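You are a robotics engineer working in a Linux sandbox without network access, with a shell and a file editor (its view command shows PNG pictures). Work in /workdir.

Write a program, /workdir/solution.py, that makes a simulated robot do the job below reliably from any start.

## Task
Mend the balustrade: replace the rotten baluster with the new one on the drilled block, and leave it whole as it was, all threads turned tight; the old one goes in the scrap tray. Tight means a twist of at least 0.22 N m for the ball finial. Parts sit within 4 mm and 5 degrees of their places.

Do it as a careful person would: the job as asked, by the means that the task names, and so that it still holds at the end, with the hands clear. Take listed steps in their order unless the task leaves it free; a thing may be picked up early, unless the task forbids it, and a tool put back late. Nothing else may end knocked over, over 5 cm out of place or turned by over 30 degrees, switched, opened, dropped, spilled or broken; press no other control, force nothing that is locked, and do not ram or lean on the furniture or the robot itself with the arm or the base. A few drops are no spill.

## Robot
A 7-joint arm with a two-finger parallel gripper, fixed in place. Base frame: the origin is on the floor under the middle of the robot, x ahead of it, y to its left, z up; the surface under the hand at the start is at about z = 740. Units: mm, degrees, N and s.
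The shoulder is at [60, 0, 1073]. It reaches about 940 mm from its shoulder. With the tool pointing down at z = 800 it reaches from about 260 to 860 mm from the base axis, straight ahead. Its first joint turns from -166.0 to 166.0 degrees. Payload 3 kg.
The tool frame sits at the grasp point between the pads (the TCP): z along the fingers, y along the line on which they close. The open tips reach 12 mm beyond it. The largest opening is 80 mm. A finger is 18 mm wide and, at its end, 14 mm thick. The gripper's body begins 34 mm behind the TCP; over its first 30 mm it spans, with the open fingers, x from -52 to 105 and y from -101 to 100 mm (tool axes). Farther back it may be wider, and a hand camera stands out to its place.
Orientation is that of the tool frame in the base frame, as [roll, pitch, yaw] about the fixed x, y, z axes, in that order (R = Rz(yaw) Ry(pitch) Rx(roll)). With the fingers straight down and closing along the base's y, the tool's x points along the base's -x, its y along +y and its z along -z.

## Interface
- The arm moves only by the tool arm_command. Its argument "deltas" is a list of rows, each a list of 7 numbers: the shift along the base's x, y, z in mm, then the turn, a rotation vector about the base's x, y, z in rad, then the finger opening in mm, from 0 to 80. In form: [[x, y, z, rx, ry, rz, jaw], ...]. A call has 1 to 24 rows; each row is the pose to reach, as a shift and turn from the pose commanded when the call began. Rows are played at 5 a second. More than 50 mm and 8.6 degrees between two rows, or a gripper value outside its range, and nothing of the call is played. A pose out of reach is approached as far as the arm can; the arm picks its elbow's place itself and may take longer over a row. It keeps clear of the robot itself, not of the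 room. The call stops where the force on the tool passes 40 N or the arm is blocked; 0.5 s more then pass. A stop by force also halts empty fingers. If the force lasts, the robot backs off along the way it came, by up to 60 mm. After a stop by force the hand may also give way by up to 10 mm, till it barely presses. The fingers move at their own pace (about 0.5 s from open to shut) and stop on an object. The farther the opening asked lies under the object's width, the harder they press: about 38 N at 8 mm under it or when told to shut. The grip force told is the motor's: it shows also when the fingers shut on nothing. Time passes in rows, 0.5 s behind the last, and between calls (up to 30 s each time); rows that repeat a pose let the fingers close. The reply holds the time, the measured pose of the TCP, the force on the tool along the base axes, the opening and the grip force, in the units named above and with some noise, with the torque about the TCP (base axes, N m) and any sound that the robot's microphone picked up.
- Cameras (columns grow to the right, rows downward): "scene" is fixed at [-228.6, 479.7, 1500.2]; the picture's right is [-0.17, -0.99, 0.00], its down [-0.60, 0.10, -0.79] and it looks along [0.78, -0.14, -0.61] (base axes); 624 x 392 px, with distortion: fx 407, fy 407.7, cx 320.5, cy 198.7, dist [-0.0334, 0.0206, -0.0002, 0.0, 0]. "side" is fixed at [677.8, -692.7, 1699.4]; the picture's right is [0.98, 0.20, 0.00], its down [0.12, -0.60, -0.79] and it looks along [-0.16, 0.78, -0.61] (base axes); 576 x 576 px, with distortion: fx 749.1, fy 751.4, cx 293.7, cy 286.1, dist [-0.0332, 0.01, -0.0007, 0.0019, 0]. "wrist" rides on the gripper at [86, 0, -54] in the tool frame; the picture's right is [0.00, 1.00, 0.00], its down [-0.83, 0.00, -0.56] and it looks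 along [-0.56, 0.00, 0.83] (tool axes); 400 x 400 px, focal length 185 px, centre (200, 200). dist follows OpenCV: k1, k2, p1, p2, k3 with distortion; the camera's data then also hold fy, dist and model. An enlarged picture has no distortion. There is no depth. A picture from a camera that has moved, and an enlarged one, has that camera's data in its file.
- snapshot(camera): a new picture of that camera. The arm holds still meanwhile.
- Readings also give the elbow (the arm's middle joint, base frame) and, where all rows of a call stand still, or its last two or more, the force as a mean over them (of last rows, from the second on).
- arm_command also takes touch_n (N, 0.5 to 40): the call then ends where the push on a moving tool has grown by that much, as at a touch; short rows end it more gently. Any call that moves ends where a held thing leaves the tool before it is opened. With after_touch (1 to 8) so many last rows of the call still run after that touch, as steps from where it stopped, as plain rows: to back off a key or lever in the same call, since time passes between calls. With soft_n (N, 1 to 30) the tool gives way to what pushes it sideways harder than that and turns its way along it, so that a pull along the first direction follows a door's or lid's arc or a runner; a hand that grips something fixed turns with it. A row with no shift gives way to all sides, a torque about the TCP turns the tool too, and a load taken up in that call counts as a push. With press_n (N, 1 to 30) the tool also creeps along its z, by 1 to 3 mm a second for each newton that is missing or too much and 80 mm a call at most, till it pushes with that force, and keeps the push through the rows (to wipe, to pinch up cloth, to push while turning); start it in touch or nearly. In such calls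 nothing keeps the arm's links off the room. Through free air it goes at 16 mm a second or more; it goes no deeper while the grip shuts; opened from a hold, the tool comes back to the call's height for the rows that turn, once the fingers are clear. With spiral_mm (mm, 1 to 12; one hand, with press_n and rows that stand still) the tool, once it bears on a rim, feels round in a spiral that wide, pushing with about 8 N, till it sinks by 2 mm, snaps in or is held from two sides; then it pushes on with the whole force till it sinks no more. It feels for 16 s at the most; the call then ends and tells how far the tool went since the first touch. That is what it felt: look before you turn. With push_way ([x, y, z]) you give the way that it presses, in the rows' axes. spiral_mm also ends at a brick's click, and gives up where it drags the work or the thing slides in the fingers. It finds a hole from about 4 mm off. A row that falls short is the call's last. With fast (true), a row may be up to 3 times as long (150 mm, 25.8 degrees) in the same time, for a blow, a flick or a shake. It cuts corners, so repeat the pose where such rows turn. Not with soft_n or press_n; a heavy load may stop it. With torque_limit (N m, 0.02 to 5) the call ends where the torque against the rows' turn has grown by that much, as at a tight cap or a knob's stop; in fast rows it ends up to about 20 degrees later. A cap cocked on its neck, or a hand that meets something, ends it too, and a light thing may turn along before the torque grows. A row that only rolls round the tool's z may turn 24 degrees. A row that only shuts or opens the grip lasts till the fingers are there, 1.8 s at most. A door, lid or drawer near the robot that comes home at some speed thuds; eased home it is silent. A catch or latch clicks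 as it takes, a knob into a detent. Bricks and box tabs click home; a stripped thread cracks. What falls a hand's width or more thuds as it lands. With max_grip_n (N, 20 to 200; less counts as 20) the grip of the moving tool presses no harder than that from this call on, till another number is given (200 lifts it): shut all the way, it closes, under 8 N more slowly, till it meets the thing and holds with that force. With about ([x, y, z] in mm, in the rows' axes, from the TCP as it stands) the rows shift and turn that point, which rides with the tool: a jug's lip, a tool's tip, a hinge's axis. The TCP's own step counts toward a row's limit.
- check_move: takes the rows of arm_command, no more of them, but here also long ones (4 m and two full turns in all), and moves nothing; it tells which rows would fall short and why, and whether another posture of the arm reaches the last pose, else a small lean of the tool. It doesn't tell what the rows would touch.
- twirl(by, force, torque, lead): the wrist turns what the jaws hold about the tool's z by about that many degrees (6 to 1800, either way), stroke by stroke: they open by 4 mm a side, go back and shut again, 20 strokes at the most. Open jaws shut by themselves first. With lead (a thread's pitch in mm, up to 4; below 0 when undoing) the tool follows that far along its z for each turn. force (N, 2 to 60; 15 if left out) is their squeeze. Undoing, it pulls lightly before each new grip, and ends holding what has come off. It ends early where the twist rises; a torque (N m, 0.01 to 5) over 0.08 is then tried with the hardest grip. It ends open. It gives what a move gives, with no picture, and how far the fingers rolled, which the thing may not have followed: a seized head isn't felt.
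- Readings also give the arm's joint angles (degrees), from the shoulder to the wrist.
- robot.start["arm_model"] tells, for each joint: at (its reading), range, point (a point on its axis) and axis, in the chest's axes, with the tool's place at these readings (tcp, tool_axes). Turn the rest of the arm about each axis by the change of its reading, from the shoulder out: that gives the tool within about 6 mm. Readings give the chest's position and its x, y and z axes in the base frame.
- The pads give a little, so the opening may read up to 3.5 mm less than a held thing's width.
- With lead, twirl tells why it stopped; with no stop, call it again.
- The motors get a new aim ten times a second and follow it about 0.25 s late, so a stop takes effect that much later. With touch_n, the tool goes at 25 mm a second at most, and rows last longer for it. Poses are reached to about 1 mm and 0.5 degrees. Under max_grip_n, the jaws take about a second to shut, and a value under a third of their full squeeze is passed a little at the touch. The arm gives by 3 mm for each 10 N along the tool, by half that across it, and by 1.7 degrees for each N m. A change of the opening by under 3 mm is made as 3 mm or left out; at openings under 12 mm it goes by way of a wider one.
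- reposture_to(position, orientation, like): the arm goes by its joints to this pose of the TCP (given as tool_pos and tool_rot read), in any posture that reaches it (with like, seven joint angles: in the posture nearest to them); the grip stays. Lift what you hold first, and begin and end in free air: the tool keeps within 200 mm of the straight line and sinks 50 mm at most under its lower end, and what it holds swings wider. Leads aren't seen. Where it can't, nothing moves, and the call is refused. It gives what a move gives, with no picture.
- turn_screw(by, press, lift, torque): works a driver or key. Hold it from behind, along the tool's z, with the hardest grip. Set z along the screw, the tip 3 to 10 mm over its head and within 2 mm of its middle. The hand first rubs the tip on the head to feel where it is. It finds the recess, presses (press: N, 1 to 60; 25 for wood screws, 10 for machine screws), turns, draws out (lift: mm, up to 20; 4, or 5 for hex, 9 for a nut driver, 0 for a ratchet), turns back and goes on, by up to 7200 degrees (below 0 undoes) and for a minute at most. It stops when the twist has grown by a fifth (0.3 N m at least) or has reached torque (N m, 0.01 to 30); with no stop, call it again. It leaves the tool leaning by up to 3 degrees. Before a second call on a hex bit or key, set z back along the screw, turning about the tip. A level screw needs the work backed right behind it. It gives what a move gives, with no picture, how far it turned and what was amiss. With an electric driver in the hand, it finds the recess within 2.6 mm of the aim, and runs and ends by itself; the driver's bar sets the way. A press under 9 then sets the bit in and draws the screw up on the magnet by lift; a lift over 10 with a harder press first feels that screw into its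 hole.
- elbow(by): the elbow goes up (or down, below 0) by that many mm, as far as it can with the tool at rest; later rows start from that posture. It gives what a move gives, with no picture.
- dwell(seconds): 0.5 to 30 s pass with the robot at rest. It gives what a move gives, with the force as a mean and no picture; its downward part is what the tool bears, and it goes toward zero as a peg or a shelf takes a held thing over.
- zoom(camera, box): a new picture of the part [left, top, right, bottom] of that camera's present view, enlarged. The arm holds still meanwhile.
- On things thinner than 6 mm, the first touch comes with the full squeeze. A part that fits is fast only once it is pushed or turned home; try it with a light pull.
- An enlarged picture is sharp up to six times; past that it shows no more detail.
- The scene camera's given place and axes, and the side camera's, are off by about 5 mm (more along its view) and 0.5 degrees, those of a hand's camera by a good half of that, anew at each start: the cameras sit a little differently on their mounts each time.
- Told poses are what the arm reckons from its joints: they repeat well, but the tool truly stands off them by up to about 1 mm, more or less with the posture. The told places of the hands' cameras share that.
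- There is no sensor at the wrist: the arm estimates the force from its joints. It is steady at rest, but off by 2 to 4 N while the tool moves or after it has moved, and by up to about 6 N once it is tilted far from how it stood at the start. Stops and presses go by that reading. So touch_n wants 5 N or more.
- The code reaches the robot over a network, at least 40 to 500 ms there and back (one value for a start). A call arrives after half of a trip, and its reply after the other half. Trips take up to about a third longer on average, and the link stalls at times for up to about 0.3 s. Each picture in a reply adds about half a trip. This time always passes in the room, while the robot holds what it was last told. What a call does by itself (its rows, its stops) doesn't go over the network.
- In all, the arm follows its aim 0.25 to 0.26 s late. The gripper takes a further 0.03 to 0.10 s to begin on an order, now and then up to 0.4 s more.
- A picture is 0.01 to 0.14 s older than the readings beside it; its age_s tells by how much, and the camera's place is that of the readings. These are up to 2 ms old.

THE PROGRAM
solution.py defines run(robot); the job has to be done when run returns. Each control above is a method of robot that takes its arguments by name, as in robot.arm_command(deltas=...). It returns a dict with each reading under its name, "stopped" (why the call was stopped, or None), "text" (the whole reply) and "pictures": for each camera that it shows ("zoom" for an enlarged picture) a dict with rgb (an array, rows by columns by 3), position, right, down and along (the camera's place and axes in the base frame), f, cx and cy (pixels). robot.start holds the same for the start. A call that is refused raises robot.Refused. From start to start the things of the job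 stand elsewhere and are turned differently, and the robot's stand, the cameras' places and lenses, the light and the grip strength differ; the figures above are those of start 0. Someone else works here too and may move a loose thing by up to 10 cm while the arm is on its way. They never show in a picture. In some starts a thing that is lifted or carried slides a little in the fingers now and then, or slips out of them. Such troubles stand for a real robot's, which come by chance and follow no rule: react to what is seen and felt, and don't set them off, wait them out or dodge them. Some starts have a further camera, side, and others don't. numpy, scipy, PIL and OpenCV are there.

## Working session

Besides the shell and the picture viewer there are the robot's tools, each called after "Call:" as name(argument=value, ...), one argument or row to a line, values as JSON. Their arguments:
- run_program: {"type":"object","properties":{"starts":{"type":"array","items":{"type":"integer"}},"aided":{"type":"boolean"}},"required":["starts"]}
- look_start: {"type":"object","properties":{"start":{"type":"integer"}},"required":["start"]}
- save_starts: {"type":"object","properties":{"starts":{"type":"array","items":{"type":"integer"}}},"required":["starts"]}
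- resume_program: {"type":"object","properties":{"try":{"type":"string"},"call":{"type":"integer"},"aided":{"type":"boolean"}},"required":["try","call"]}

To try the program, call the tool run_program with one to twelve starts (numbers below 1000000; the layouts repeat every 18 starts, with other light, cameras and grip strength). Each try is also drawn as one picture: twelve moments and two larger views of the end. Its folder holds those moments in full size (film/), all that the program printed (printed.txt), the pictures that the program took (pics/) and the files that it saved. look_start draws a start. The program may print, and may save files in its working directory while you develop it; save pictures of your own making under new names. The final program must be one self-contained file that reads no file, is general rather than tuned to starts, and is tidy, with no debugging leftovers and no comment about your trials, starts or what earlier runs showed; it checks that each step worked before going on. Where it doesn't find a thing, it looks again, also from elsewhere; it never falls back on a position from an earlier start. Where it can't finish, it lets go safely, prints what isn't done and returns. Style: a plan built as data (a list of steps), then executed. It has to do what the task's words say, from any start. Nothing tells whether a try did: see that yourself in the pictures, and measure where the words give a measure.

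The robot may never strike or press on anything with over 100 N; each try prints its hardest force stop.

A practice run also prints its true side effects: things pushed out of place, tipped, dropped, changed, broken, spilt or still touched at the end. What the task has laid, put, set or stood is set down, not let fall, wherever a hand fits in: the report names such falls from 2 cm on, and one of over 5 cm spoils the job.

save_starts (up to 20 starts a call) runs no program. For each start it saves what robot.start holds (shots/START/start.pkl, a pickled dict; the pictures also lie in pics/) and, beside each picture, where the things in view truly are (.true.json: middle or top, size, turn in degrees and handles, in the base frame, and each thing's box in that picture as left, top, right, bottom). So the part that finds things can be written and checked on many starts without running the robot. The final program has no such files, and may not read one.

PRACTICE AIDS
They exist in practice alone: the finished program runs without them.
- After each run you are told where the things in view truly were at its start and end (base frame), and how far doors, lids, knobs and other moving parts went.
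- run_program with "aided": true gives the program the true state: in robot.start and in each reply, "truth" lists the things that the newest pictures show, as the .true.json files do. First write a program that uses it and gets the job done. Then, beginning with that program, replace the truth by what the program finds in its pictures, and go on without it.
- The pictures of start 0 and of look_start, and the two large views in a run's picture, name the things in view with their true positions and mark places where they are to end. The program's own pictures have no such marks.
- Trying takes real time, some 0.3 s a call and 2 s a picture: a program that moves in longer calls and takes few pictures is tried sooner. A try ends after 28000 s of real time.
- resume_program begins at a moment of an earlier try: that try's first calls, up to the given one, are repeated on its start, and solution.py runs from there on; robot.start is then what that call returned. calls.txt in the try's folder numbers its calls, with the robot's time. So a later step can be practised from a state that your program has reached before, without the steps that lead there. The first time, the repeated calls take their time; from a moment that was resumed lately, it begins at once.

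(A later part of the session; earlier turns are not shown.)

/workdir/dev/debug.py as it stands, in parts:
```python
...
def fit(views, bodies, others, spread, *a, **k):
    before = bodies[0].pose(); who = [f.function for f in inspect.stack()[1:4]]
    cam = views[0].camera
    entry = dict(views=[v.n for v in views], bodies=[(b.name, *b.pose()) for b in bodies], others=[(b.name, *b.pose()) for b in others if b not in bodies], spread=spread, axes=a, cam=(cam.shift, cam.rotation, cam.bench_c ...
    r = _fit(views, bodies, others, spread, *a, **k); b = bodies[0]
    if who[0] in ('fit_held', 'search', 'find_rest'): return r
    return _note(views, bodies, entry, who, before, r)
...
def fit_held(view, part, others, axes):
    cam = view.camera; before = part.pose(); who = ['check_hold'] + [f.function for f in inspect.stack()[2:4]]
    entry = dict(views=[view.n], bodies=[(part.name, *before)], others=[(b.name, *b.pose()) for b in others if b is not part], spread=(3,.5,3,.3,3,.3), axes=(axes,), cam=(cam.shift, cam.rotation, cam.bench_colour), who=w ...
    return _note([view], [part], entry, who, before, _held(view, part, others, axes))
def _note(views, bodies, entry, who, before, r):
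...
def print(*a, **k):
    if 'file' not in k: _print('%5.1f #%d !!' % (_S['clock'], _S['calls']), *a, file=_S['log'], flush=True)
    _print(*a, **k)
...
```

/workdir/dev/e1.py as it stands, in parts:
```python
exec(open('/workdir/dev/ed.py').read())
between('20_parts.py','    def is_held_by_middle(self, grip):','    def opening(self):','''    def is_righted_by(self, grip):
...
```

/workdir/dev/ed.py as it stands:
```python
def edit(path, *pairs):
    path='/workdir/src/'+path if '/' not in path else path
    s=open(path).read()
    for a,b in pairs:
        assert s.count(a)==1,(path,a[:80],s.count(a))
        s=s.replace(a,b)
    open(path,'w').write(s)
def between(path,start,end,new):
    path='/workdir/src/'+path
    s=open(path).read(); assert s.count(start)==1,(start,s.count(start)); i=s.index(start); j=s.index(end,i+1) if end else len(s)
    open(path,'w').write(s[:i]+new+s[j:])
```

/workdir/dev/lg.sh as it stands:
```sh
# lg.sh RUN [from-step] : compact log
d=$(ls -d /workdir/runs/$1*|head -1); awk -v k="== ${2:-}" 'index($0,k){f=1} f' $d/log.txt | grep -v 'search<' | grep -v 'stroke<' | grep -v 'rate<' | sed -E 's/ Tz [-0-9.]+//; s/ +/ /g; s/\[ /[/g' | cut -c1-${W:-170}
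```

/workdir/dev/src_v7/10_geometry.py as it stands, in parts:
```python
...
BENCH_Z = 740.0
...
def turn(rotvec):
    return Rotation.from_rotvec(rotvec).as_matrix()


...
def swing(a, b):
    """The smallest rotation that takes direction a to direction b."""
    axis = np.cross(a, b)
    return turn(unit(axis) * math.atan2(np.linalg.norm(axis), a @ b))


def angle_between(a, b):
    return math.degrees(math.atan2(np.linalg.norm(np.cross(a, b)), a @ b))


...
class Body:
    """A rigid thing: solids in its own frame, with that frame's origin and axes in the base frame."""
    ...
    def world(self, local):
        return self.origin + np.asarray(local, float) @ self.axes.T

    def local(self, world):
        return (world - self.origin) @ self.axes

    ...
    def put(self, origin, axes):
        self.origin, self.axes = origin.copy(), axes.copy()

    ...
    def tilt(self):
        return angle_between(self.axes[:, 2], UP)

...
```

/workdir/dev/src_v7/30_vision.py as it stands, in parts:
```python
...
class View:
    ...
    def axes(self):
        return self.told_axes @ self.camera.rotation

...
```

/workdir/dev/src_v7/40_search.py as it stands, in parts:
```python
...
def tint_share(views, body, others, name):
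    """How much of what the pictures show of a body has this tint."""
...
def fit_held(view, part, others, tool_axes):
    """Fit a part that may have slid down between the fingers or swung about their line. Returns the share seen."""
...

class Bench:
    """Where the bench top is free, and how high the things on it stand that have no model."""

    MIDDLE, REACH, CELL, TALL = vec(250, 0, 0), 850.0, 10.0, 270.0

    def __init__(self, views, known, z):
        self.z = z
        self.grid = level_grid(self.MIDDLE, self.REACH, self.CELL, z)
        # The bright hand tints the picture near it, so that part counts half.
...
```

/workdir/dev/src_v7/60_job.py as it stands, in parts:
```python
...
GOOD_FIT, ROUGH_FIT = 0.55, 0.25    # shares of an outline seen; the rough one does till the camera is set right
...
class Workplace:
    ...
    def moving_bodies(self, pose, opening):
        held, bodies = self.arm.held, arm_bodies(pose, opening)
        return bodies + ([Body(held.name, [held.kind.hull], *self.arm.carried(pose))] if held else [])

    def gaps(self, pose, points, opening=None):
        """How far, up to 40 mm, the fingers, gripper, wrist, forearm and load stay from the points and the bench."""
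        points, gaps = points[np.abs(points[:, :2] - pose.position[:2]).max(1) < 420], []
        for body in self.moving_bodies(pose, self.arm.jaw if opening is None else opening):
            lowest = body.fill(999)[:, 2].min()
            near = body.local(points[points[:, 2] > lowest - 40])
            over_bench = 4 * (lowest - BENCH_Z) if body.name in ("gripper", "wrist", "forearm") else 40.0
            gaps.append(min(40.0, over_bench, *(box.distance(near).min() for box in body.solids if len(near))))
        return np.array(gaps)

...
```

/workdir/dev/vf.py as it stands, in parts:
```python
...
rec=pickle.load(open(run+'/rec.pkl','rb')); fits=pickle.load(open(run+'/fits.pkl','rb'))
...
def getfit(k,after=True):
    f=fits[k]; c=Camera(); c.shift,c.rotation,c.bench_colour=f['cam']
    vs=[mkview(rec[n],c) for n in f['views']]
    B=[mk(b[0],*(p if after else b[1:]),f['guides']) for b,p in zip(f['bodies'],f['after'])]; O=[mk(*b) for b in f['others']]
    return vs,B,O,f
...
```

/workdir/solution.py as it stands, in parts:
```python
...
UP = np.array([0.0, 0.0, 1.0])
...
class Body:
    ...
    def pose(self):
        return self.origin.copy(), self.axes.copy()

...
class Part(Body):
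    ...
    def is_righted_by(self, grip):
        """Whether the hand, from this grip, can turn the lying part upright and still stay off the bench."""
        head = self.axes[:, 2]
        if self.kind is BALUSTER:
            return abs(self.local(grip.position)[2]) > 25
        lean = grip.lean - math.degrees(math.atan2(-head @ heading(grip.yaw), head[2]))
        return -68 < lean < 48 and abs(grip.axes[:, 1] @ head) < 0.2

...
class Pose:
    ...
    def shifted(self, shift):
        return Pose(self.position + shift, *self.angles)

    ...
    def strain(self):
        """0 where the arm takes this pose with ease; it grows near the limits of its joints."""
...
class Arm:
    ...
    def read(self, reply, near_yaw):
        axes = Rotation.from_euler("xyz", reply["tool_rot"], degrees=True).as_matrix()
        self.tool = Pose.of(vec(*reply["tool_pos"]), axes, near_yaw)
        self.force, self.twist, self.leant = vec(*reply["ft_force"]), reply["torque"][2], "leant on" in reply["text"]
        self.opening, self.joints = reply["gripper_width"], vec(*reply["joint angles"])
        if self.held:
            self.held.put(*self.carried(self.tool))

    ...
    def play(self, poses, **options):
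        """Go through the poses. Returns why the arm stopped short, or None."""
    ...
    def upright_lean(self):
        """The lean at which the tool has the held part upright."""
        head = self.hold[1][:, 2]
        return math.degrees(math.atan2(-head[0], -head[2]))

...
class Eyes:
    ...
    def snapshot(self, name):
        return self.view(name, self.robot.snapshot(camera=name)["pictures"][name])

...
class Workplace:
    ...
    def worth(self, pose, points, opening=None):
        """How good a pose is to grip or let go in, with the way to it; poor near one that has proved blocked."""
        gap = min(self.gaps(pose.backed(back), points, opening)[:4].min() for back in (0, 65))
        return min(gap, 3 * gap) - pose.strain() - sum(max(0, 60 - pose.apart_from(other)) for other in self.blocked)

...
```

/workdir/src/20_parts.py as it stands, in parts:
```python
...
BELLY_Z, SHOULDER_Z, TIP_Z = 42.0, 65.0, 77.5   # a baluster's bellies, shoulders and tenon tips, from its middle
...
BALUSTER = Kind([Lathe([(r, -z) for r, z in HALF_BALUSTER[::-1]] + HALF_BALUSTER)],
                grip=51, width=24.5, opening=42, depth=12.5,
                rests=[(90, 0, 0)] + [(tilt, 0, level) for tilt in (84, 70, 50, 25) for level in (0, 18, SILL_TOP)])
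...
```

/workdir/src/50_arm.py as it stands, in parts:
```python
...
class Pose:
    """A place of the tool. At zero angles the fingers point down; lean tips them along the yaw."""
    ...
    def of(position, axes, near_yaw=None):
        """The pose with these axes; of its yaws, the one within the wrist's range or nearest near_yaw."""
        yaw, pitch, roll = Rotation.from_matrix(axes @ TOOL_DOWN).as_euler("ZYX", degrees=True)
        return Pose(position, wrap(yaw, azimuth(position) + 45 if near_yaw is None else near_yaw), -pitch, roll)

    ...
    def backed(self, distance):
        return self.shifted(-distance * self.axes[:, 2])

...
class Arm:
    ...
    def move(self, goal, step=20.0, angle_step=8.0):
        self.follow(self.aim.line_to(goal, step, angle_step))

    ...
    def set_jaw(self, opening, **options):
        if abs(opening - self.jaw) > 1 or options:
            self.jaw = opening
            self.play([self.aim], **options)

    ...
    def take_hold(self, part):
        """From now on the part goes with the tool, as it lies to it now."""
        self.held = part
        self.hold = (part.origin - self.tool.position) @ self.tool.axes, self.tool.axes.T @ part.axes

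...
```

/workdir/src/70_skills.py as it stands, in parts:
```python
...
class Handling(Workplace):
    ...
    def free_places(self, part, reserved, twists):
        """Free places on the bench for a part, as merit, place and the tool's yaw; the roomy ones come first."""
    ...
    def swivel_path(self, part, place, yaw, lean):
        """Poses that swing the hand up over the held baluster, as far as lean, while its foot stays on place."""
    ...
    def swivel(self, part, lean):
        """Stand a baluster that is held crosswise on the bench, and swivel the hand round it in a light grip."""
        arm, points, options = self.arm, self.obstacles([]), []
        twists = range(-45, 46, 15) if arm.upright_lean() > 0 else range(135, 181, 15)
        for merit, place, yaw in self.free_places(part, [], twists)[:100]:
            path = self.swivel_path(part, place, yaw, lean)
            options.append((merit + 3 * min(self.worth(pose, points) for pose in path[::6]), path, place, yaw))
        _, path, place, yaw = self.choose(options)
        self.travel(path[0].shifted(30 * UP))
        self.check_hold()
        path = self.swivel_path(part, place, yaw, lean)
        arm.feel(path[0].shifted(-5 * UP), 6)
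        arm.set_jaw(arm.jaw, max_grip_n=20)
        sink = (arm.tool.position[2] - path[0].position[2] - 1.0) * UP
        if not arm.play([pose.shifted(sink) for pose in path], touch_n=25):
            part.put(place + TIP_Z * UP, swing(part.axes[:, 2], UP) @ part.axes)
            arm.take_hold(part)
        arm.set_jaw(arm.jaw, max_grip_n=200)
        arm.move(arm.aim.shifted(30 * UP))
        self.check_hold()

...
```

View /workdir/dev/m.png

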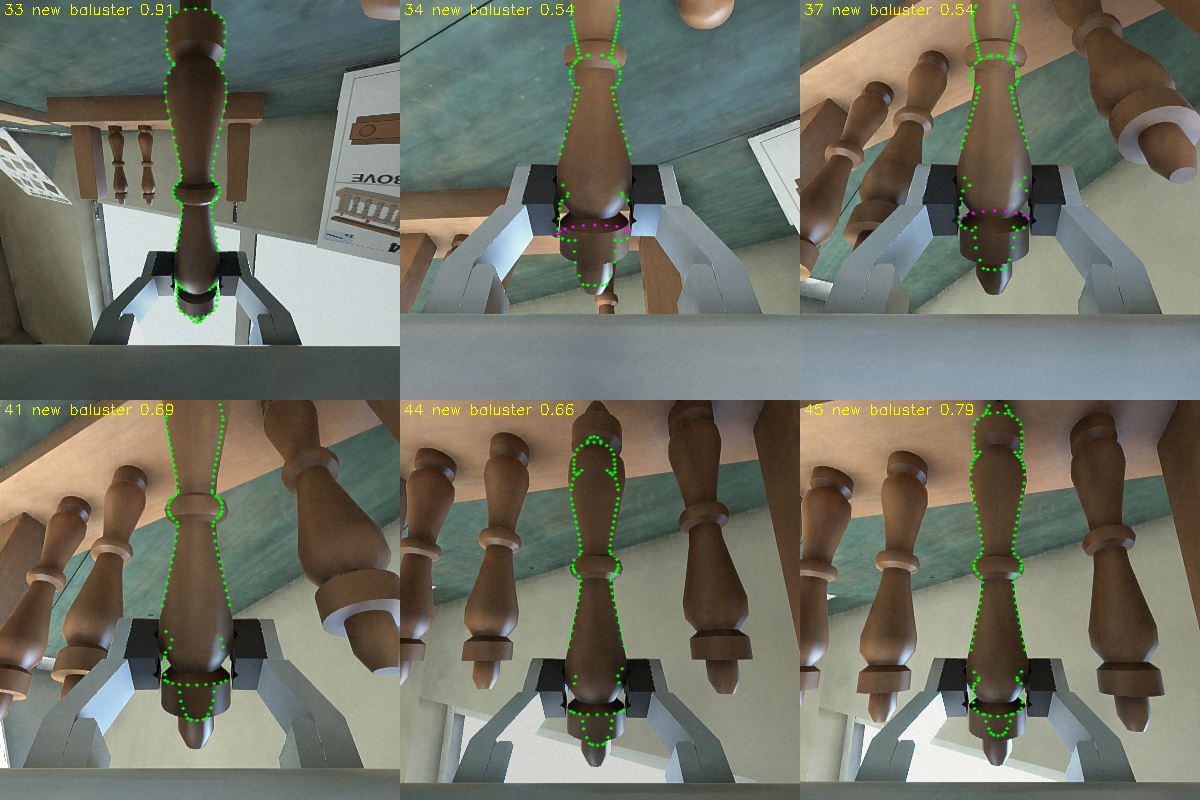

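```bash
cd /workdir && sed -n '/^def fit(/,/^def search/p' src/*.py | head -70; grep -n "fit_held" src/*.py dev/*.py | cut -c1-150
```

```text
def fit(views, bodies, others, spread, axes=np.eye(3), camera=None):
    """Move the bodies together until their outlines lie on the edges in the pictures.

    spread is how far the pose may be off: mm along the axes, then degrees about them. With camera,
    that camera's seat is corrected too. Returns the share of the outline that was seen, counted
    for the direction in which it holds the bodies worst.
    """
    lead, others = bodies[0], [b for b in others if b not in bodies]
    sigma = np.r_[spread[:3], np.radians(spread[3:]), (3.0,) * 3, (0.006,) * 3] + 1e-7
    if camera is None:
        sigma[6:] = 1e-7
    frame = np.kron(np.eye(2), axes)
    extent = np.linalg.norm(lead.fill(200) - lead.origin, axis=1).max()
    widest = max(3.0, 1.3 * (sigma[:3].max() + extent * sigma[3:6].max()))
    total = np.zeros(12)
    for stage, reach in enumerate((widest, min(widest, 5.0), 3.0, 2.0)):
        outlines = [(view, view.outline(bodies, others)) for view in views]
        searches = [EdgeSearch(view, rows, lead, reach) for view, rows in outlines if len(rows) > 5]
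        if not searches:
            return 0.0
        change = np.zeros(12)
        if stage == 0:
            random, width = np.random.default_rng(0), sigma[:6]
            for _ in range(4):
                tried = change[:6] + np.vstack([np.zeros(6), random.uniform(-1, 1, (2500, 6))]) * width
                change[:6] = tried[np.argmax(sum(s.score(tried @ frame.T) for s in searches))]
                width = width * 0.45
        slopes = np.vstack([np.c_[s.by_body @ frame, s.by_camera * (camera is not None)] for s in searches])
        offsets, worth = (np.vstack(x) for x in zip(*(s.peaks() for s in searches)))
        noise, weight = (np.concatenate([getattr(s, k) for s in searches]) for k in ("noise", "weight"))
        for blur in np.geomspace(reach / 3, reach / 12, 8):
            miss = offsets - (slopes @ change)[:, None]
            share = worth * np.exp(-0.5 * miss ** 2 / (blur ** 2 + 2 * noise[:, None] ** 2))
            share /= share.sum(1, keepdims=True) + 0.15
            w = 0.2 * weight / noise ** 2
            normal = (slopes.T * (w * share.sum(1))) @ slopes + np.diag(sigma ** -2.0)
            pull = slopes.T @ (w * (share * offsets).sum(1)) - total / sigma ** 2
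            change = sigma * np.linalg.solve(normal * np.outer(sigma, sigma), pull * sigma)
        total += change
        motion = frame @ change[:6]
        move_together(bodies, lead.origin.copy(), motion[:3], turn(motion[3:]))
        if camera is not None:
            camera.shift = camera.shift + camera.rotation @ change[6:9]
            camera.rotation = camera.rotation @ turn(change[9:])
    on_edge = ((np.abs(miss) < 0.3 + 2 * noise[:, None]) & (worth > 0.3)).any(1)
    holds = weight[:, None] * (slopes[:, :3] @ axes.T @ lead.axes) ** 2
    return min(on_edge @ weight / (weight.sum() + 3), ((on_edge @ holds + 4) / (holds.sum(0) + 5)).min())


def level_grid(middle, reach, cell, z):
    """Points at height z on a square grid about middle; the first index runs along x."""
    steps = np.arange(-round(reach / cell), round(reach / cell) + 1) * cell
    x, y = np.meshgrid(middle[0] + steps, middle[1] + steps, indexing="ij")
    return np.dstack([x, y, np.full_like(x, z)])


def likely_places(views, bodies, others, reach, turns, count):
    """Shifts and turns on the level that put the bodies on their tint, and their surroundings off it."""
    lead, random, cell = bodies[0], np.random.default_rng(0), 5.0 if reach > 200 else 3.0
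    inside = np.vstack([body.fill(7) for body in bodies if body.tint == lead.tint]) - lead.origin
    around = inside[random.integers(len(inside), size=2000)] + [15 * heading(a) for a in random.uniform(0, 360, 2000)]
    around = around[cKDTree(inside).query(around)[0] > 11][:80]
    points = np.vstack([inside[random.integers(len(inside), size=120)], around])
    weights = np.r_[np.full(120, 1 / 120), np.full(len(around), -0.7 / len(around))]
    heights = np.round((lead.origin[2] + points[:, 2]) / 8) * 8
    rim, half = int(np.hypot(points[:, 0], points[:, 1]).max() / cell) + 2, round(reach / cell)
    hiding = [body for body in others if not isinstance(body.solids[0], Pan)]
    levels, masks = {}, [cv2.erode(view.clear_of(hiding), np.ones((5, 5))) for view in views]
    for z in set(heights):
        grid = level_grid(lead.origin, (half + rim) * cell, cell, z)
src/40_search.py:68:def fit_held(view, part, others, tool_axes):
src/70_skills.py:163:        if fit_held(self.eyes.close_up([part]), part, self.things, self.arm.tool.axes) < GOOD_FIT:
dev/debug.py:40:    if who[0] in ('fit_held', 'search', 'find_rest'): return r
dev/debug.py:42:_held = fit_held
dev/debug.py:43:def fit_held(view, part, others, axes):
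dev/x_held.py:11:    o=b.origin.copy(); t0=time.time(); s=fit_held(vs[-1],b,O,R['R']); dt=time.time()-t0
```

```bash
cd /workdir && cat > dev/e2.py <<'E'
exec(open('/workdir/dev/ed.py').read())
edit('70_skills.py',
('''        twists = range(-45, 46, 15) if arm.upright_lean() > 0 else range(135, 181, 15)
        for merit, place, yaw in self.free_places(part, [], twists)[:100]:
            path = self.swivel_path(part, place, yaw, lean)
            options.append((merit + 3 * min(self.worth(pose, points) for pose in path[::6]), path, place, yaw))
''','''        for merit, place, yaw in self.free_places(part, [], range(-90, 181, 30)):
            path = self.swivel_path(part, place, yaw, lean)
            if not options or merit + 3 * (40 - path[0].strain()) > max(option[0] for option in options):
                options.append((merit + 3 * min(self.worth(pose, points) for pose in path[::6]), path, place, yaw))
'''),
('''        sink = (arm.tool.position[2] - path[0].position[2] - 1.0) * UP
        if not arm.play([pose.shifted(sink) for pose in path], touch_n=25):
''','''        sink = (arm.tool.position[2] - path[0].position[2] - 3.0) * UP
        for k in range(0, 19, 3):
            arm.play([pose.shifted(sink) for pose in path[max(0, k - 2):k + 1]], touch_n=25)
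            self.eyes.snapshot("wrist")
        if True:
'''))
E
python3 dev/e2.py && sh dev/mk.sh 074_start313 8 9 && echo "_LOST='new baluster'" >> solution.py
```

```text
074_start313
553.8 #247 == 8 put the new baluster in
```

Call:
resume_program(
  try="074_start313",
  call=306,
)

```text
start 313: the program ran to its end; ended at 895 s after 106 calls; force stops 0; side effects: none; picture: runs/076_start313/film.png
truly, at the start (base frame, mm): balustrade sill middle [600.0, 488.0, 846.0], turned -70.0 degrees; baluster middle [573.0, 565.0, 841.0], turned -70.0 degrees; baluster middle [358.0, 276.0, 829.0], turned -29.0 degrees; baluster middle [609.0, 463.0, 841.0], turned -70.0 degrees; baluster middle [627.0, 412.0, 841.0], turned -70.0 degrees; drilled rail middle [600.0, 488.0, 913.0], turned -70.0 degrees; handrail middle [600.0, 488.0, 931.0], turned -70.0 degrees; ball finial middle [555.0, 615.0, 965.0], turned -70.0 degrees; ball finial middle [645.0, 361.0, 965.0], turned -70.0 degrees; rotten baluster middle [591.0, 514.0, 841.0], turned -70.0 degrees; scrap tray top [41.0, 677.0, 744.0], turned -45.0 degrees; drilled block middle [358.0, 276.0, 752.0], turned -29.0 degrees
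truly, at the end (base frame, mm): balustrade sill middle [599.0, 488.0, 846.0], turned -71.0 degrees; baluster middle [572.0, 565.0, 841.0], turned -71.0 degrees; baluster middle [590.0, 514.0, 841.0], turned -14.0 degrees; baluster middle [608.0, 462.0, 841.0], turned -71.0 degrees; baluster middle [626.0, 412.0, 841.0], turned -71.0 degrees; drilled rail middle [180.0, 429.0, 747.0], turned -65.0 degrees; handrail middle [580.0, 190.0, 751.0], turned 20.0 degrees; ball finial middle [300.0, 550.0, 763.0], turned 173.0 degrees; ball finial middle [220.0, 611.0, 763.0], turned 36.0 degrees; rotten baluster middle [36.0, 673.0, 757.0], turned 135.0 degrees; scrap tray top [41.0, 677.0, 744.0], turned -45.0 degrees; drilled block middle [358.0, 276.0, 752.0], turned -29.0 degrees
put the new baluster in: the new baluster slipped out
The balustrade is mended.
```

```bash
cd /workdir && W=200 sh dev/lg.sh 076 8 | tail -n +10 | head -40
```

```text
761.4 #268 pull<lift<_l 5 {'touch_n': 9} [401.5 450.8 770.7] F [-0.2 0.8 2.1] w 24.4 J 50 39 0 105 10 55 17 sw 0
761.4 #269 choose swivel 272 [-44.2 68.3 0. ]
765.9 #270 hop<travel<swivel 15 [411.4 396.4 859. ] F [0. 1.6 1.4] w 14.8 stopped in row 11: the held thing left the tool; the commanded pose is now the measured on J 123 43 -63 134 -11 24 102 sw 37
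765.9 #270 !! put the new baluster in: the new baluster slipped out
766.9 #271 recover<g<attempt 1 [411.3 396.7 858.9] F [0.5 2. 2.3] w 32.8 J 123 43 -63 134 -11 24 102 sw 37
768.4 #272 move<recover<g 4 [383.8 408.9 892.2] F [-0.6 2.1 1.8] w 32.8 J 132 41 -70 135 -8 30 100 sw 38
772.6 #273 hop<travel<look_from_above 18 [457.3 501.9 1220.1] F [-0.4 -0.1 2.2] w 32.8 J 95 25 -59 74 21 91 64 sw 28
774.7 #274 reposture [66.0, 16.7, -17.9, 75.2, 5.1, 89.0, 74.2] None
777.3 #275 hop<travel<look_from_above 10 [295.2 384.3 1159.9] F [-1.1 0.1 2.3] w 32.8 J 69 -16 -11 122 2 79 47 sw -4
780.6 #277 hop<travel<look_from_above 12 [417.1 298.8 1159.9] F [-1.5 1.5 1.2] w 32.8 J 75 -16 -29 120 -14 79 -49 sw -10
780.6 #278 fit33 confirm<find_anew v9 sill 4 0.86 [600.9 487.7 738.8] yaw 109.1 tilt 0.2 d [-1.1 -0.3 0.2] 
792.2 #279 hop<travel<look_from_above 16 [326.5 430.1 1069.9] F [0.2 0.6 3.1] w 32.8 J 68 -5 -12 125 7 62 73 sw -1
795.6 #281 hop<travel<look_from_above 13 [387. 323.4 1070.1] F [-0.8 0.3 1.5] w 32.8 J 71 -12 -24 129 -9 68 -27 sw -5
799.1 #283 hop<travel<look_from_above 13 [480.3 402.5 1069.7] F [-1.1 2.4 0.9] w 32.8 J 70 3 -25 116 -5 55 -132 sw 1
799.1 #284 == 8 put the new baluster in
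799.1 #285 choose reach_for 68 [162. 12. 0.]
815.4 #286 hop<travel<reach_for 13 [454.8 384.4 821.1] F [-0.7 0.6 2.1] w 41.6 J 63 28 -21 120 31 42 -143 sw 12
815.4 #287 fit64 confirm<locate v13 new baluster 1 0.95 [399.3 402.5 751.3] yaw -108.1 tilt 90.0 d [-1.6 0. 0.3] 
816.7 #288 hop<reach_for<take 2 [448.7 385.7 799.3] F [-0.7 1.1 1.5] w 41.6 J 64 31 -21 120 34 40 -144 sw 13
819.5 #289 reach_for<take<stand_in_socket 9 {'touch_n': 8} [440.2 388.6 758.3] F [-0.8 1.5 2.5] w 41.6 J 62 35 -17 120 37 36 -146 sw 14
819.5 #290 fit65 confirm<reach_for v14 new baluster 1 0.92 [399.9 402.1 751.8] yaw -108.1 tilt 90.4 d [0.6 -0.4 0.5] 
820.6 #291 move<reach_for<take 1 [441.2 388.7 758.1] F [-1.2 1. 1.9] w 41.6 J 62 36 -17 119 37 36 -146 sw 13
823.1 #292 take<stand_in_socket<put_baluster_in 8 {'max_grip_n': 200} [441.2 388.6 758.1] F [-1.1 1.2 1.9] w 24.4 J 62 36 -17 119 37 36 -146 sw 13
824.8 #293 pull<lift<_l 5 {'touch_n': 9} [441.3 388.7 772.9] F [-1.8 1.5 2.6] w 24.4 J 62 34 -18 120 35 37 -145 sw 13
824.8 #294 choose swivel 274 [138.9 -77.8 0. ]
830.1 #295 hop<travel<swivel 12 [395.4 394.2 890.1] F [-1.8 0. 1. ] w 24.4 J 119 49 -52 119 -37 66 -44 sw 34
830.1 #296 fit66 check_hold<swivel v15 new baluster 1 0.90 [399.8 390.4 846.3] yaw -131.2 tilt 0.3 d [-0.1 0.1 -0.3] 
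833.4 #297 swivel<stand_in_socket<put_baluster_in 8 {'touch_n': 6} [395.7 393.8 860.5] F [-1.7 2.1 2.2] w 24.4 stopped in row 7: the force on the tool changed by as much as was asked; the commanded po
834.6 #298 swivel<stand_in_socket<put_baluster_in 3 {'touch_n': 6} [395.7 393.9 860.5] F [-1.7 2.2 2.4] w 24.4 stopped in row 3: the force on the tool changed by as much as was asked; the commanded po
835.4 #299 swivel<stand_in_socket<put_baluster_in 1 {'max_grip_n': 20} [395.6 393.9 860.6] F [-1.6 1.8 2.2] w 24.7 J 116 52 -49 117 -35 65 -43 sw 34
836.2 #300 stand_in_socket<put_baluster_in<f 1 {'touch_n': 25} [395.9 394. 860.5] F [-2.3 1.6 12.1] w 24.7 J 116 52 -49 117 -35 65 -43 sw 34
837.6 #302 stand_in_socket<put_baluster_in<f 3 {'touch_n': 25} [396. 393.2 860.7] F [-2.4 1.8 8.5] w 24.7 J 114 43 -49 121 -34 57 -45 sw 28
839.1 #304 stand_in_socket<put_baluster_in<f 3 {'touch_n': 25} [396.7 393.5 861.2] F [0.9 3.8 6.8] w 24.7 J 109 35 -48 125 -31 50 -49 sw 22
840.5 #306 stand_in_socket<put_baluster_in<f 3 {'touch_n': 25} [397.3 392.5 861.6] F [-1.3 1.9 3.7] w 24.7 J 103 27 -45 128 -27 42 -56 sw 17
841.9 #308 stand_in_socket<put_baluster_in<f 3 {'touch_n': 25} [398.3 391.8 862. ] F [-0.5 1.3 1.7] w 24.7 J 95 22 -40 131 -18 36 -66 sw 12
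843.4 #310 stand_in_socket<put_baluster_in<f 3 {'touch_n': 25} [400. 390.2 861.8] F [-1.3 1.4 2. ] w 24.7 J 84 18 -32 133 -5 31 -81 sw 9
844.8 #312 stand_in_socket<put_baluster_in<f 3 {'touch_n': 25} [401. 389.5 861.6] F [-0.2 2.2 0.8] w 24.7 J 72 16 -23 133 12 32 -99 sw 7
846.3 #314 swivel<stand_in_socket<put_baluster_in 1 {'max_grip_n': 200} [401. 389.5 861.5] F [-0.1 1.9 0.7] w 24.4 J 72 16 -23 133 12 32 -99 sw 7
847.4 #315 move<swivel<stand_in_socket 2 [400.5 389.3 892.1] F [-0.8 1.9 1.8] w 24.4 J 73 12 -24 133 9 36 -96 sw 5
847.4 #316 fit67 check_hold<swivel v23 new baluster 1 0.91 [386.6 401.2 850.5] yaw -132.0 tilt 27.4 d [-13. 11.4 3.3] 
```

```bash
cd /workdir && python3 dev/vf.py 076 300 4 v16 v17 v18 v19 v20 v21 v22 67; W=160 sh dev/lg.sh 076 8 | tail -n +50 | head -40
```

```text
847.4 #317 choose swivel 282 [58.1 -27.2 0. ]
852.4 #318 hop<travel<swivel 11 [341.6 451.8 892.4] F [0. -0.5 1.9] w 24.4 J 88 30 -34 107 15 75 -11 sw 18
852.4 #319 fit68 check_hold<swivel v24 new baluster 1 0.90 [340.7 450.7 846.2] yaw 147.2 tilt 0.1 d [0.5 1.3 -0.8] 
855.7 #320 swivel<stand_in_socket<put_baluster_in 8 {'touch_n': 6} [341. 451.5 862.3] F [-2.5 0.8 3.4] w 24.2 stopped in row 8: the force on the tool changed by
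857.0 #321 swivel<stand_in_socket<put_baluster_in 3 {'touch_n': 6} [341.3 451.2 862.2] F [-3.1 0.6 2.6] w 24.2 stopped in row 3: the force on the tool changed b
858.4 #322 swivel<stand_in_socket<put_baluster_in 1 {'max_grip_n': 20} [341.3 451.2 862.3] F [-2.5 0.7 2. ] w 24.4 J 87 33 -32 107 16 71 -11 sw 18
859.2 #323 stand_in_socket<put_baluster_in<f 1 {'touch_n': 25} [341.5 452. 862.2] F [-2.4 1. 9.7] w 24.4 J 87 33 -32 107 16 72 -11 sw 18
860.6 #325 stand_in_socket<put_baluster_in<f 3 {'touch_n': 25} [341.1 451.6 862.2] F [-1.4 0.7 9.5] w 24.7 J 88 30 -32 111 16 65 -11 sw 17
862.1 #327 stand_in_socket<put_baluster_in<f 3 {'touch_n': 25} [340.7 450.9 862.1] F [-0.1 2.8 8.4] w 24.4 J 89 27 -33 116 16 59 -11 sw 16
863.5 #329 stand_in_socket<put_baluster_in<f 3 {'touch_n': 25} [340.5 450.4 862. ] F [-1.2 1.9 6.7] w 24.4 J 90 25 -33 120 16 53 -11 sw 15
865.0 #331 stand_in_socket<put_baluster_in<f 3 {'touch_n': 25} [340.2 450.4 862. ] F [-2.6 0.2 6.5] w 24.4 J 91 23 -33 124 17 46 -11 sw 14
866.4 #333 stand_in_socket<put_baluster_in<f 3 {'touch_n': 25} [340. 450.8 862.2] F [-3. 3. 5.2] w 24.4 J 92 21 -33 127 17 40 -12 sw 13
867.8 #335 stand_in_socket<put_baluster_in<f 3 {'touch_n': 25} [339.3 449.4 862. ] F [-2.7 -0.9 6.3] w 24.4 J 92 19 -32 131 19 33 -13 sw 12
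869.5 #337 swivel<stand_in_socket<put_baluster_in 1 {'max_grip_n': 200} [339.3 449.7 862. ] F [-2.5 -1.1 6.3] w 24.2 J 92 20 -32 131 19 33 -13 sw 12
870.6 #338 move<swivel<stand_in_socket 2 [339.7 449.1 889.3] F [-1.2 -0.3 1.8] w 24.2 J 93 16 -34 131 15 36 -10 sw 10
870.6 #339 fit69 check_hold<swivel v32 new baluster 1 0.93 [339.6 448.7 843.1] yaw 147.1 tilt 2.6 d [-0.8 -1. -1. ] 
870.6 #340 choose seat_yaw 9 [199.1 2.6 -0.1]
878.1 #341 hop<travel<sight_guides 24 [548.8 493.6 949.7] F [-1.5 -0.2 1.9] w 24.2 J 59 34 -18 88 14 60 -144 sw 12
881.5 #342 hop<travel<sight_guides 13 [592.9 513.7 924. ] F [-0.9 0.9 0.8] w 24.2 J 54 46 -15 72 14 65 -161 sw 13
881.5 #343 fit70 confirm<locate v33 sill 4 0.93 [599.9 487.8 738.6] yaw 109.1 tilt 0.2 d [-1. 0.1 -0.2] 
881.5 #344 fit71 sight_guides<seat v34 guides 1 0.86 [599.6 487.8 738.6] yaw 109.1 tilt 0.2 d [-0.2 0. -0. ] 
883.0 #345 hop<hover<seat 1 [591.9 513.6 905.8] F [1.2 2. 1.2] w 24.2 J 54 47 -15 73 14 63 -162 sw 12
883.0 #346 fit72 check_hold<hover v35 new baluster 1 0.93 [590.9 512.9 859.2] yaw -72.1 tilt 0.2 d [0.9 -0.3 -0.4] 
884.7 #347 move<hover<seat 1 [591. 513.5 905.6] F [1.4 2.2 0.4] w 24.2 J 54 47 -15 73 14 63 -162 sw 12
885.6 #348 move<hover<seat 1 [591.7 514.3 905.6] F [0.2 1.1 1.3] w 24.2 J 54 47 -15 72 14 64 -161 sw 12
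890.2 #349 seat<stand_in_socket<put_baluster_in 20 {'touch_n': 12} [591.5 514.2 893. ] F [-0.8 0.5 1.8] w 24.2 J 53 48 -14 73 14 62 -161 sw 12
890.2 #350 fit73 check_hold<enter v36 new baluster 1 0.90 [590.4 513.7 846.6] yaw -72.1 tilt 0.2 d [-0.2 0.3 0.2] 
892.5 #351 seat<stand_in_socket<put_baluster_in 4 {'touch_n': 8} [591.5 513.9 885.4] F [-0.7 0.4 2.7] w 24.2 J 53 48 -14 73 14 61 -162 sw 12
893.5 #352 let_go<release<seat 1 [591.3 514.2 885.5] F [-0.8 0.6 4. ] w 42.4 J 53 48 -14 73 14 61 -162 sw 12
894.9 #353 move<release<seat 4 [593.5 514.9 929.9] F [-2.6 2. 1. ] w 42.4 J 54 45 -16 71 14 66 -162 sw 13
894.9 #353 !! The balustrade is mended.
```

View /workdir/dev/m.png

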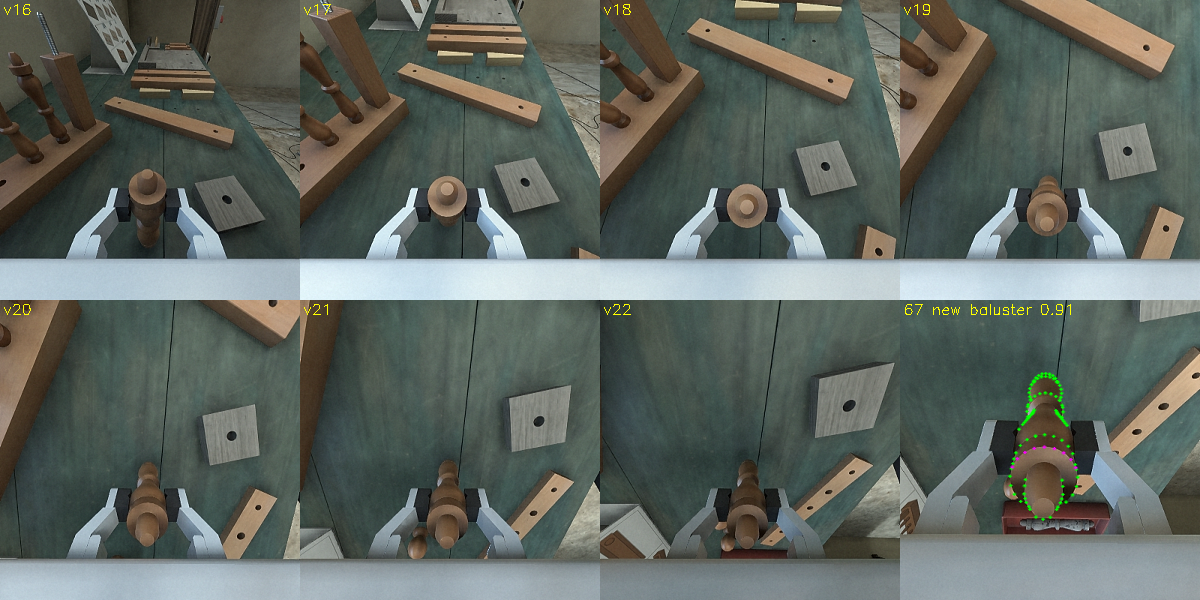

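```bash
cd /workdir && cat > dev/e3.py <<'E'
exec(open('/workdir/dev/ed.py').read())
between('40_search.py','def fit_held(','class Bench:','''def fit_held(view, part, others, tool):
    """Fit a part that may have slid down between the fingers or swung about their line. Returns the share seen."""
    (origin, axes), line, found = part.pose(), tool.axes[:, 1], []
    pivot = part.local(tool.backed(-7).position) * UP * (part.kind is BALUSTER)
    for swung in (0, -4, 4, -14, 14, -28, 28, -42, 42, -56, 56, -70, 70):
        pinch, turned = origin + axes @ pivot, turn(math.radians(swung) * line) @ axes
        for slid, play in ((0, 1), (3, 2), (7, 2), (11, 2), (15, 2), (20, 3)):
            part.put(pinch - turned @ pivot - slid * UP, turned)
            seen = fit([view], [part], others, (1 + play, 0.5, play, 0.3, play + min(abs(swung) / 4, 7), 0.3), tool.axes)
            change = (np.linalg.norm(part.world(pivot) - pinch) + 0.5 * angle_between(part.axes[:, 2], axes[:, 2])
                      + 10 * angle_between(part.axes @ axes.T @ line, line))
            found.append((seen + 0.5 * tint_share([view], part, [], part.tint) - 0.004 * change, seen, part.pose()))
        _, seen, pose = max(found, key=lambda entry: entry[0])
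        if swung > 0 and seen > 0.75 or swung > 20 and part.kind is not BALUSTER:
            break
    part.put(*pose)
    return seen


''')
edit('70_skills.py',('self.things, self.arm.tool.axes) < GOOD_FIT','self.things, self.arm.tool) < GOOD_FIT'))
between('70_skills.py','        sink = (arm.tool.position[2] - path[0]','        arm.set_jaw(arm.jaw, max_grip_n=200)\n        arm.move(arm.aim.shifted(30','''        idle, sink = arm.force[2], path[0].position[2] - arm.tool.position[2]
        for poses in [path[:1]] + [path[k:k + 2] for k in range(1, len(path), 2)]:
            sink += np.clip((idle + 10 - arm.force[2]) / 4, -1, 2.5)    # only a steady press keeps the foot in place
            if arm.play([pose.shifted(-sink * UP) for pose in poses], touch_n=25):
                break
        part.put(place + (TIP_Z - sink) * UP, swing(part.axes[:, 2], UP) @ part.axes)
        arm.take_hold(part)
''')
edit('60_job.py',('''            over_bench = 4 * (lowest - BENCH_Z) if body.name in ("gripper", "wrist", "forearm") else 40.0
''','''            over_bench = 40.0 if body.name == "fingers" else (lowest - BENCH_Z) * (1 if body.name == "load" else 4)
'''),('[Body(held.name, [held.kind.hull]','[Body("load", [held.kind.hull]'))
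E
python3 dev/e3.py; sed -i 's/def fit_held(view, part, others, axes):/def fit_held(view, part, others, tool):\n    axes = tool.axes/; s/_held(view, part, others, axes))/_held(view, part, others, tool))/' dev/debug.py; cat dev/x_held.py; grep -n "Body(held.name\|\.name ==" src/*.py; cat dev/util.py | head -20
```

```text
import sys,time; runs=sys.argv[1:]
for r in runs:
  sys.argv=['x',r]
  exec(open('/workdir/dev/vf.py').read())
  done=set()
  for k,f in enumerate(fits):
    if 'check_hold' not in f['who'] or f['views'][-1] in done: continue
    done.add(f['views'][-1])
    vs,B,O,f=getfit(k,after=False); b=B[0]; R=rec[f['views'][-1]]
    if 'rotten' in b.name: b.tint='grey'
    o=b.origin.copy(); t0=time.time(); s=fit_held(vs[-1],b,O,R['R']); dt=time.time()-t0
    ts=[t for t in R['truth'] or [] if t.get('centre') and b.name.split()[-1] in t['name']]
    t=min(ts,key=lambda t:np.linalg.norm(vec(*t['centre'])-b.origin)) if ts else {}
    c=b.world((0,0,-5.7 if b.kind is FINIAL else 0))
    if t and np.abs(c-t['centre']).max()<1.6 and abs(b.tilt()-t['tilt'])<1 and s>.75: continue
    print(r[:3],r[9:],k,b.name[:14],'%.2f>%.2f'%(f['share'],s),'moved',b.origin-o,'err',c-t['centre'] if t else '','tilt %.1f'%b.tilt(),t.get('tilt'),'%.1fs'%dt)
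src/60_job.py:57:            over_bench = 40.0 if body.name == "fingers" else (lowest - BENCH_Z) * (1 if body.name == "load" else 4)
import glob,pickle,sys,json
src=''.join(open(f).read() for f in sorted(glob.glob('/workdir/src/[1-9]*.py')))
exec(compile(src,'solution','exec'))
np.set_printoptions(precision=2,suppress=True,linewidth=200)
def mkview(d,cam): return View(d['pic'],cam,[hand_in_view(d['p'],d['R'],d['w'])] if d['camera']=='wrist' else [])
def load(f,mount):
    d=pickle.load(open(f,'rb')); v=mkview(d,mount); v.d=d; return v
def draw(v,bodies,others=[],k=2,crop=None):
    im=cv2.resize(v.rgb[...,::-1],None,fx=k,fy=k,interpolation=cv2.INTER_CUBIC)
    rows=v.outline(bodies,[o for o in others if o not in bodies]); px=(v.project(rows[:,:3])[0]+.5)*k-.5
    for p,w in zip(px,rows[:,6]): cv2.circle(im,(int(p[0]*16),int(p[1]*16)),16,(0,255,0) if w==1 else (255,0,255),-1,cv2.LINE_AA,4)
    return im
def sheet(ims,cols,out='/workdir/dev/m.png'):
    h=max(i.shape[0] for i in ims); w=max(i.shape[1] for i in ims)
    rows=(len(ims)+cols-1)//cols; M=np.zeros((rows*h,cols*w,3),np.uint8)
    for i,im in enumerate(ims): M[i//cols*h:i//cols*h+im.shape[0],i%cols*w:i%cols*w+im.shape[1]]=im
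    cv2.imwrite(out,M)
def assembly(x,y,yaw):
    s=Body('sill',SILL,(x,y,740),yawed(yaw)); A=s.axes
    return [s,Body('dr',DRILLED_RAIL,s.world((0,0,173)),A),Body('hr',HANDRAIL,s.world((0,0,191)),A)]+[Body('b',BALUSTER,s.world((x,0,101)),A) for x in SOCKET_X]+[Body('f',FINIAL,s.world((x,0,202+FINIAL_FOOT)),A) for x in STUD_X]
```

```bash
cd /workdir && sed -i 's/part.put(place + (TIP_Z - sink) \* UP, swing/part.put(place + TIP_Z * UP, swing/' src/70_skills.py && cat > dev/x_held.py <<'E'
import sys,time; runs=sys.argv[1:]
for r in runs:
  sys.argv=['x',r]
  exec(open('/workdir/dev/vf.py').read())
  n=0
  for k,f in enumerate(fits):
    if 'check_hold' not in f['who']: continue
    vs,B,O,f=getfit(k,after=False); b=B[0]; R=rec[f['views'][-1]]
    if b.kind is not BALUSTER: continue
    t0=time.time(); s=fit_held(vs[-1],b,O,Pose.of(R['p'],R['R'])); dt=time.time()-t0
    d=b.origin-f['after'][0][0]; a=angle_between(b.axes[:,2],f['after'][0][1][:,2]); n+=1
    if np.abs(d).max()<.7 and a<1 and s>.75: continue
    print(r,k,b.name[:14],'%.2f>%.2f'%(f['share'],s),'diff',d,'%.1f'%a,'tilt %.1f'%b.tilt(),'%.1fs'%dt)
  print(r,n)
E
python3 dev/x_held.py 075 076 074_start313 074_start310 074_start314 074_start1003 074_start1005 071_start301 071_start302
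```

```text
075 34 new baluster 0.54>0.87 diff [-17.97  -4.91  16.27] 30.8 tilt 46.3 1.6s
075 37 new baluster 0.54>0.89 diff [-22.1    4.58  21.79] 32.7 tilt 46.3 1.6s
075 40 new baluster 0.56>0.88 diff [-19.7    4.13  20.23] 30.5 tilt 44.7 1.6s
075 41 new baluster 0.69>0.81 diff [-16.8    4.09  17.74] 17.0 tilt 42.9 2.5s
075 44 new baluster 0.66>0.66 diff [0. 0. 0.] 0.0 tilt 0.9 2.9s
075 45 new baluster 0.79>0.66 diff [ 3.49 -0.19 -2.14] 9.9 tilt 4.8 2.9s
075 49 new baluster 0.75>0.72 diff [ 0.14 -0.02 -0.06] 0.1 tilt 1.0 2.6s
075 9
076 6
074_start313 71 new baluster 0.64>0.64 diff [-1.12 -3.65 -3.32] 18.8 tilt 53.6 2.4s
074_start313 14Traceback (most recent call last):
  File "/workdir/dev/x_held.py", line 4, in <module>
    exec(open('/workdir/dev/vf.py').read())
    ~~~~^^^^^^^^^^^^^^^^^^^^^^^^^^^^^^^^^^^
  File "<string>", line 3, in <module>
IndexError: list index out of range
```

```bash
cd /workdir && ls runs | tail -30 | tr '\n' ' '; python3 dev/vf.py 074_start313 400 3 71 v46 v48; python3 dev/x_held.py $(ls runs | grep '^074' | head -8)
```

```text
069_start219 070_start218 071_start301 071_start302 071_start303 071_start304 071_start305 071_start306 071_start307 071_start308 071_start309 071_start310 071_start311 071_start312 072_start311 073_start311 074_start1003 074_start1004 074_start1005 074_start1006 074_start1007 074_start1008 074_start313 074_start314 074_start315 074_start316 074_start317 074_start318 075_start313 076_start313 074_start1003 4
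074_start1004 4
074_start1005 4
074_start1006 4
074_start1007 0
074_start1008 4
074_start313 71 new baluster 0.64>0.64 diff [-1.12 -3.65 -3.32] 18.8 tilt 53.6 2.3s
074_start313 14
074_start314 4
```

View /workdir/dev/m.png

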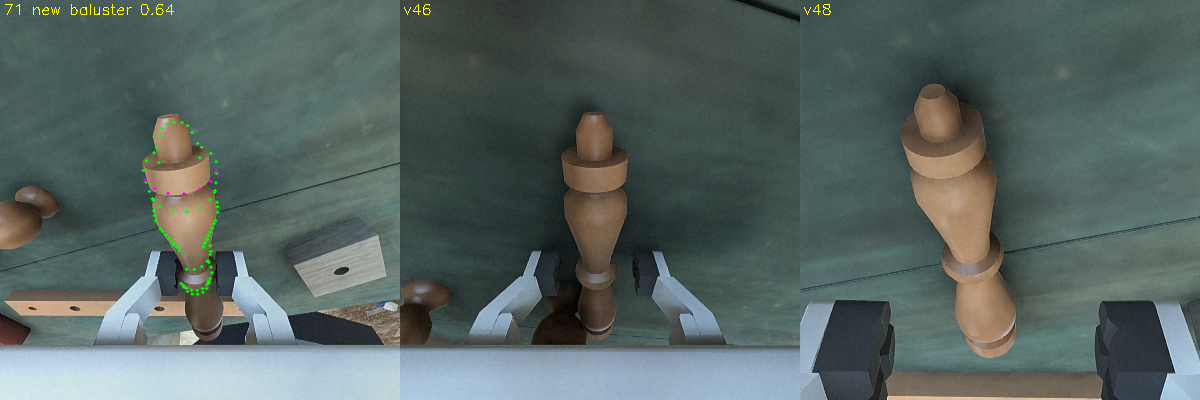

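```bash
cd /workdir && cat > dev/e4.py <<'E'
exec(open('/workdir/dev/ed.py').read())
between('40_search.py','def fit_held(','class Bench:','''def fit_held(view, part, others, tool):
    """Fit a part that may have slid down between the fingers or swung about their line. Returns the share seen."""
    (origin, axes), line, found = part.pose(), tool.axes[:, 1], []
    pivot = part.local(tool.backed(-7).position) * UP * (part.kind is BALUSTER)
    skew = 8.0 if part.kind is BALUSTER and not part.is_righted_by(tool) else 0.3   # its middle ring holds no direction
    for swung in (0, -4, 4, -14, 14, -28, 28, -42, 42, -56, 56, -70, 70):
        pinch, turned = origin + axes @ pivot, turn(math.radians(swung) * line) @ axes
        for slid, play in ((0, 1), (3, 2), (7, 2), (11, 2), (15, 2), (20, 3)):
            part.put(pinch - turned @ pivot - slid * UP, turned)
            spread = (1 + play, 0.5, play, 0.3, play + min(abs(swung) / 4, 7), skew)
            seen = fit([view], [part], others, spread, tool.axes)
            change = (np.linalg.norm(part.world(pivot) - pinch) + 0.5 * angle_between(part.axes[:, 2], axes[:, 2])
                      + 3 / skew * angle_between(part.axes @ axes.T @ line, line))
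            found.append((seen + 0.5 * tint_share([view], part, [], part.tint) - 0.004 * change, seen, part.pose()))
        _, seen, pose = max(found, key=lambda entry: entry[0])
        if swung > 0 and seen > 0.75 or swung > 20 and part.kind is not BALUSTER:
            break
    part.put(*pose)
    return seen


''')
E
python3 dev/e4.py; python3 dev/x_held.py 074_start313; sh dev/mk.sh 074_start313 8 9 && echo "_LOST='new baluster'" >> solution.py
```

```text
074_start313 71 new baluster 0.64>0.94 diff [-0.77 -3.94 11.77] 18.0 tilt 89.8 0.5s
074_start313 14
074_start313
553.8 #247 == 8 put the new baluster in
```

Call:
resume_program(
  try="074_start313",
  call=271,
)

```text
start 313: the program ran to its end; ended at 768 s after 68 calls; force stops 0; side effects: none; picture: runs/077_start313/film.png
truly, at the start (base frame, mm): balustrade sill middle [600.0, 488.0, 846.0], turned -70.0 degrees; baluster middle [573.0, 565.0, 841.0], turned -70.0 degrees; baluster middle [358.0, 276.0, 829.0], turned -29.0 degrees; baluster middle [609.0, 463.0, 841.0], turned -70.0 degrees; baluster middle [627.0, 412.0, 841.0], turned -70.0 degrees; drilled rail middle [600.0, 488.0, 913.0], turned -70.0 degrees; handrail middle [600.0, 488.0, 931.0], turned -70.0 degrees; ball finial middle [555.0, 615.0, 965.0], turned -70.0 degrees; ball finial middle [645.0, 361.0, 965.0], turned -70.0 degrees; rotten baluster middle [591.0, 514.0, 841.0], turned -70.0 degrees; scrap tray top [41.0, 677.0, 744.0], turned -45.0 degrees; drilled block middle [358.0, 276.0, 752.0], turned -29.0 degrees
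truly, at the end (base frame, mm): balustrade sill middle [599.0, 488.0, 846.0], turned -71.0 degrees; baluster middle [572.0, 565.0, 841.0], turned -71.0 degrees; baluster middle [590.0, 514.0, 841.0], turned 20.0 degrees; baluster middle [608.0, 462.0, 841.0], turned -71.0 degrees; baluster middle [626.0, 412.0, 841.0], turned -71.0 degrees; drilled rail middle [180.0, 429.0, 747.0], turned -65.0 degrees; handrail middle [580.0, 190.0, 751.0], turned 20.0 degrees; ball finial middle [296.0, 552.0, 763.0], turned 175.0 degrees; ball finial middle [220.0, 611.0, 763.0], turned 36.0 degrees; rotten baluster middle [36.0, 673.0, 757.0], turned 135.0 degrees; scrap tray top [41.0, 677.0, 744.0], turned -45.0 degrees; drilled block middle [358.0, 276.0, 752.0], turned -29.0 degrees
The balustrade is mended.
```

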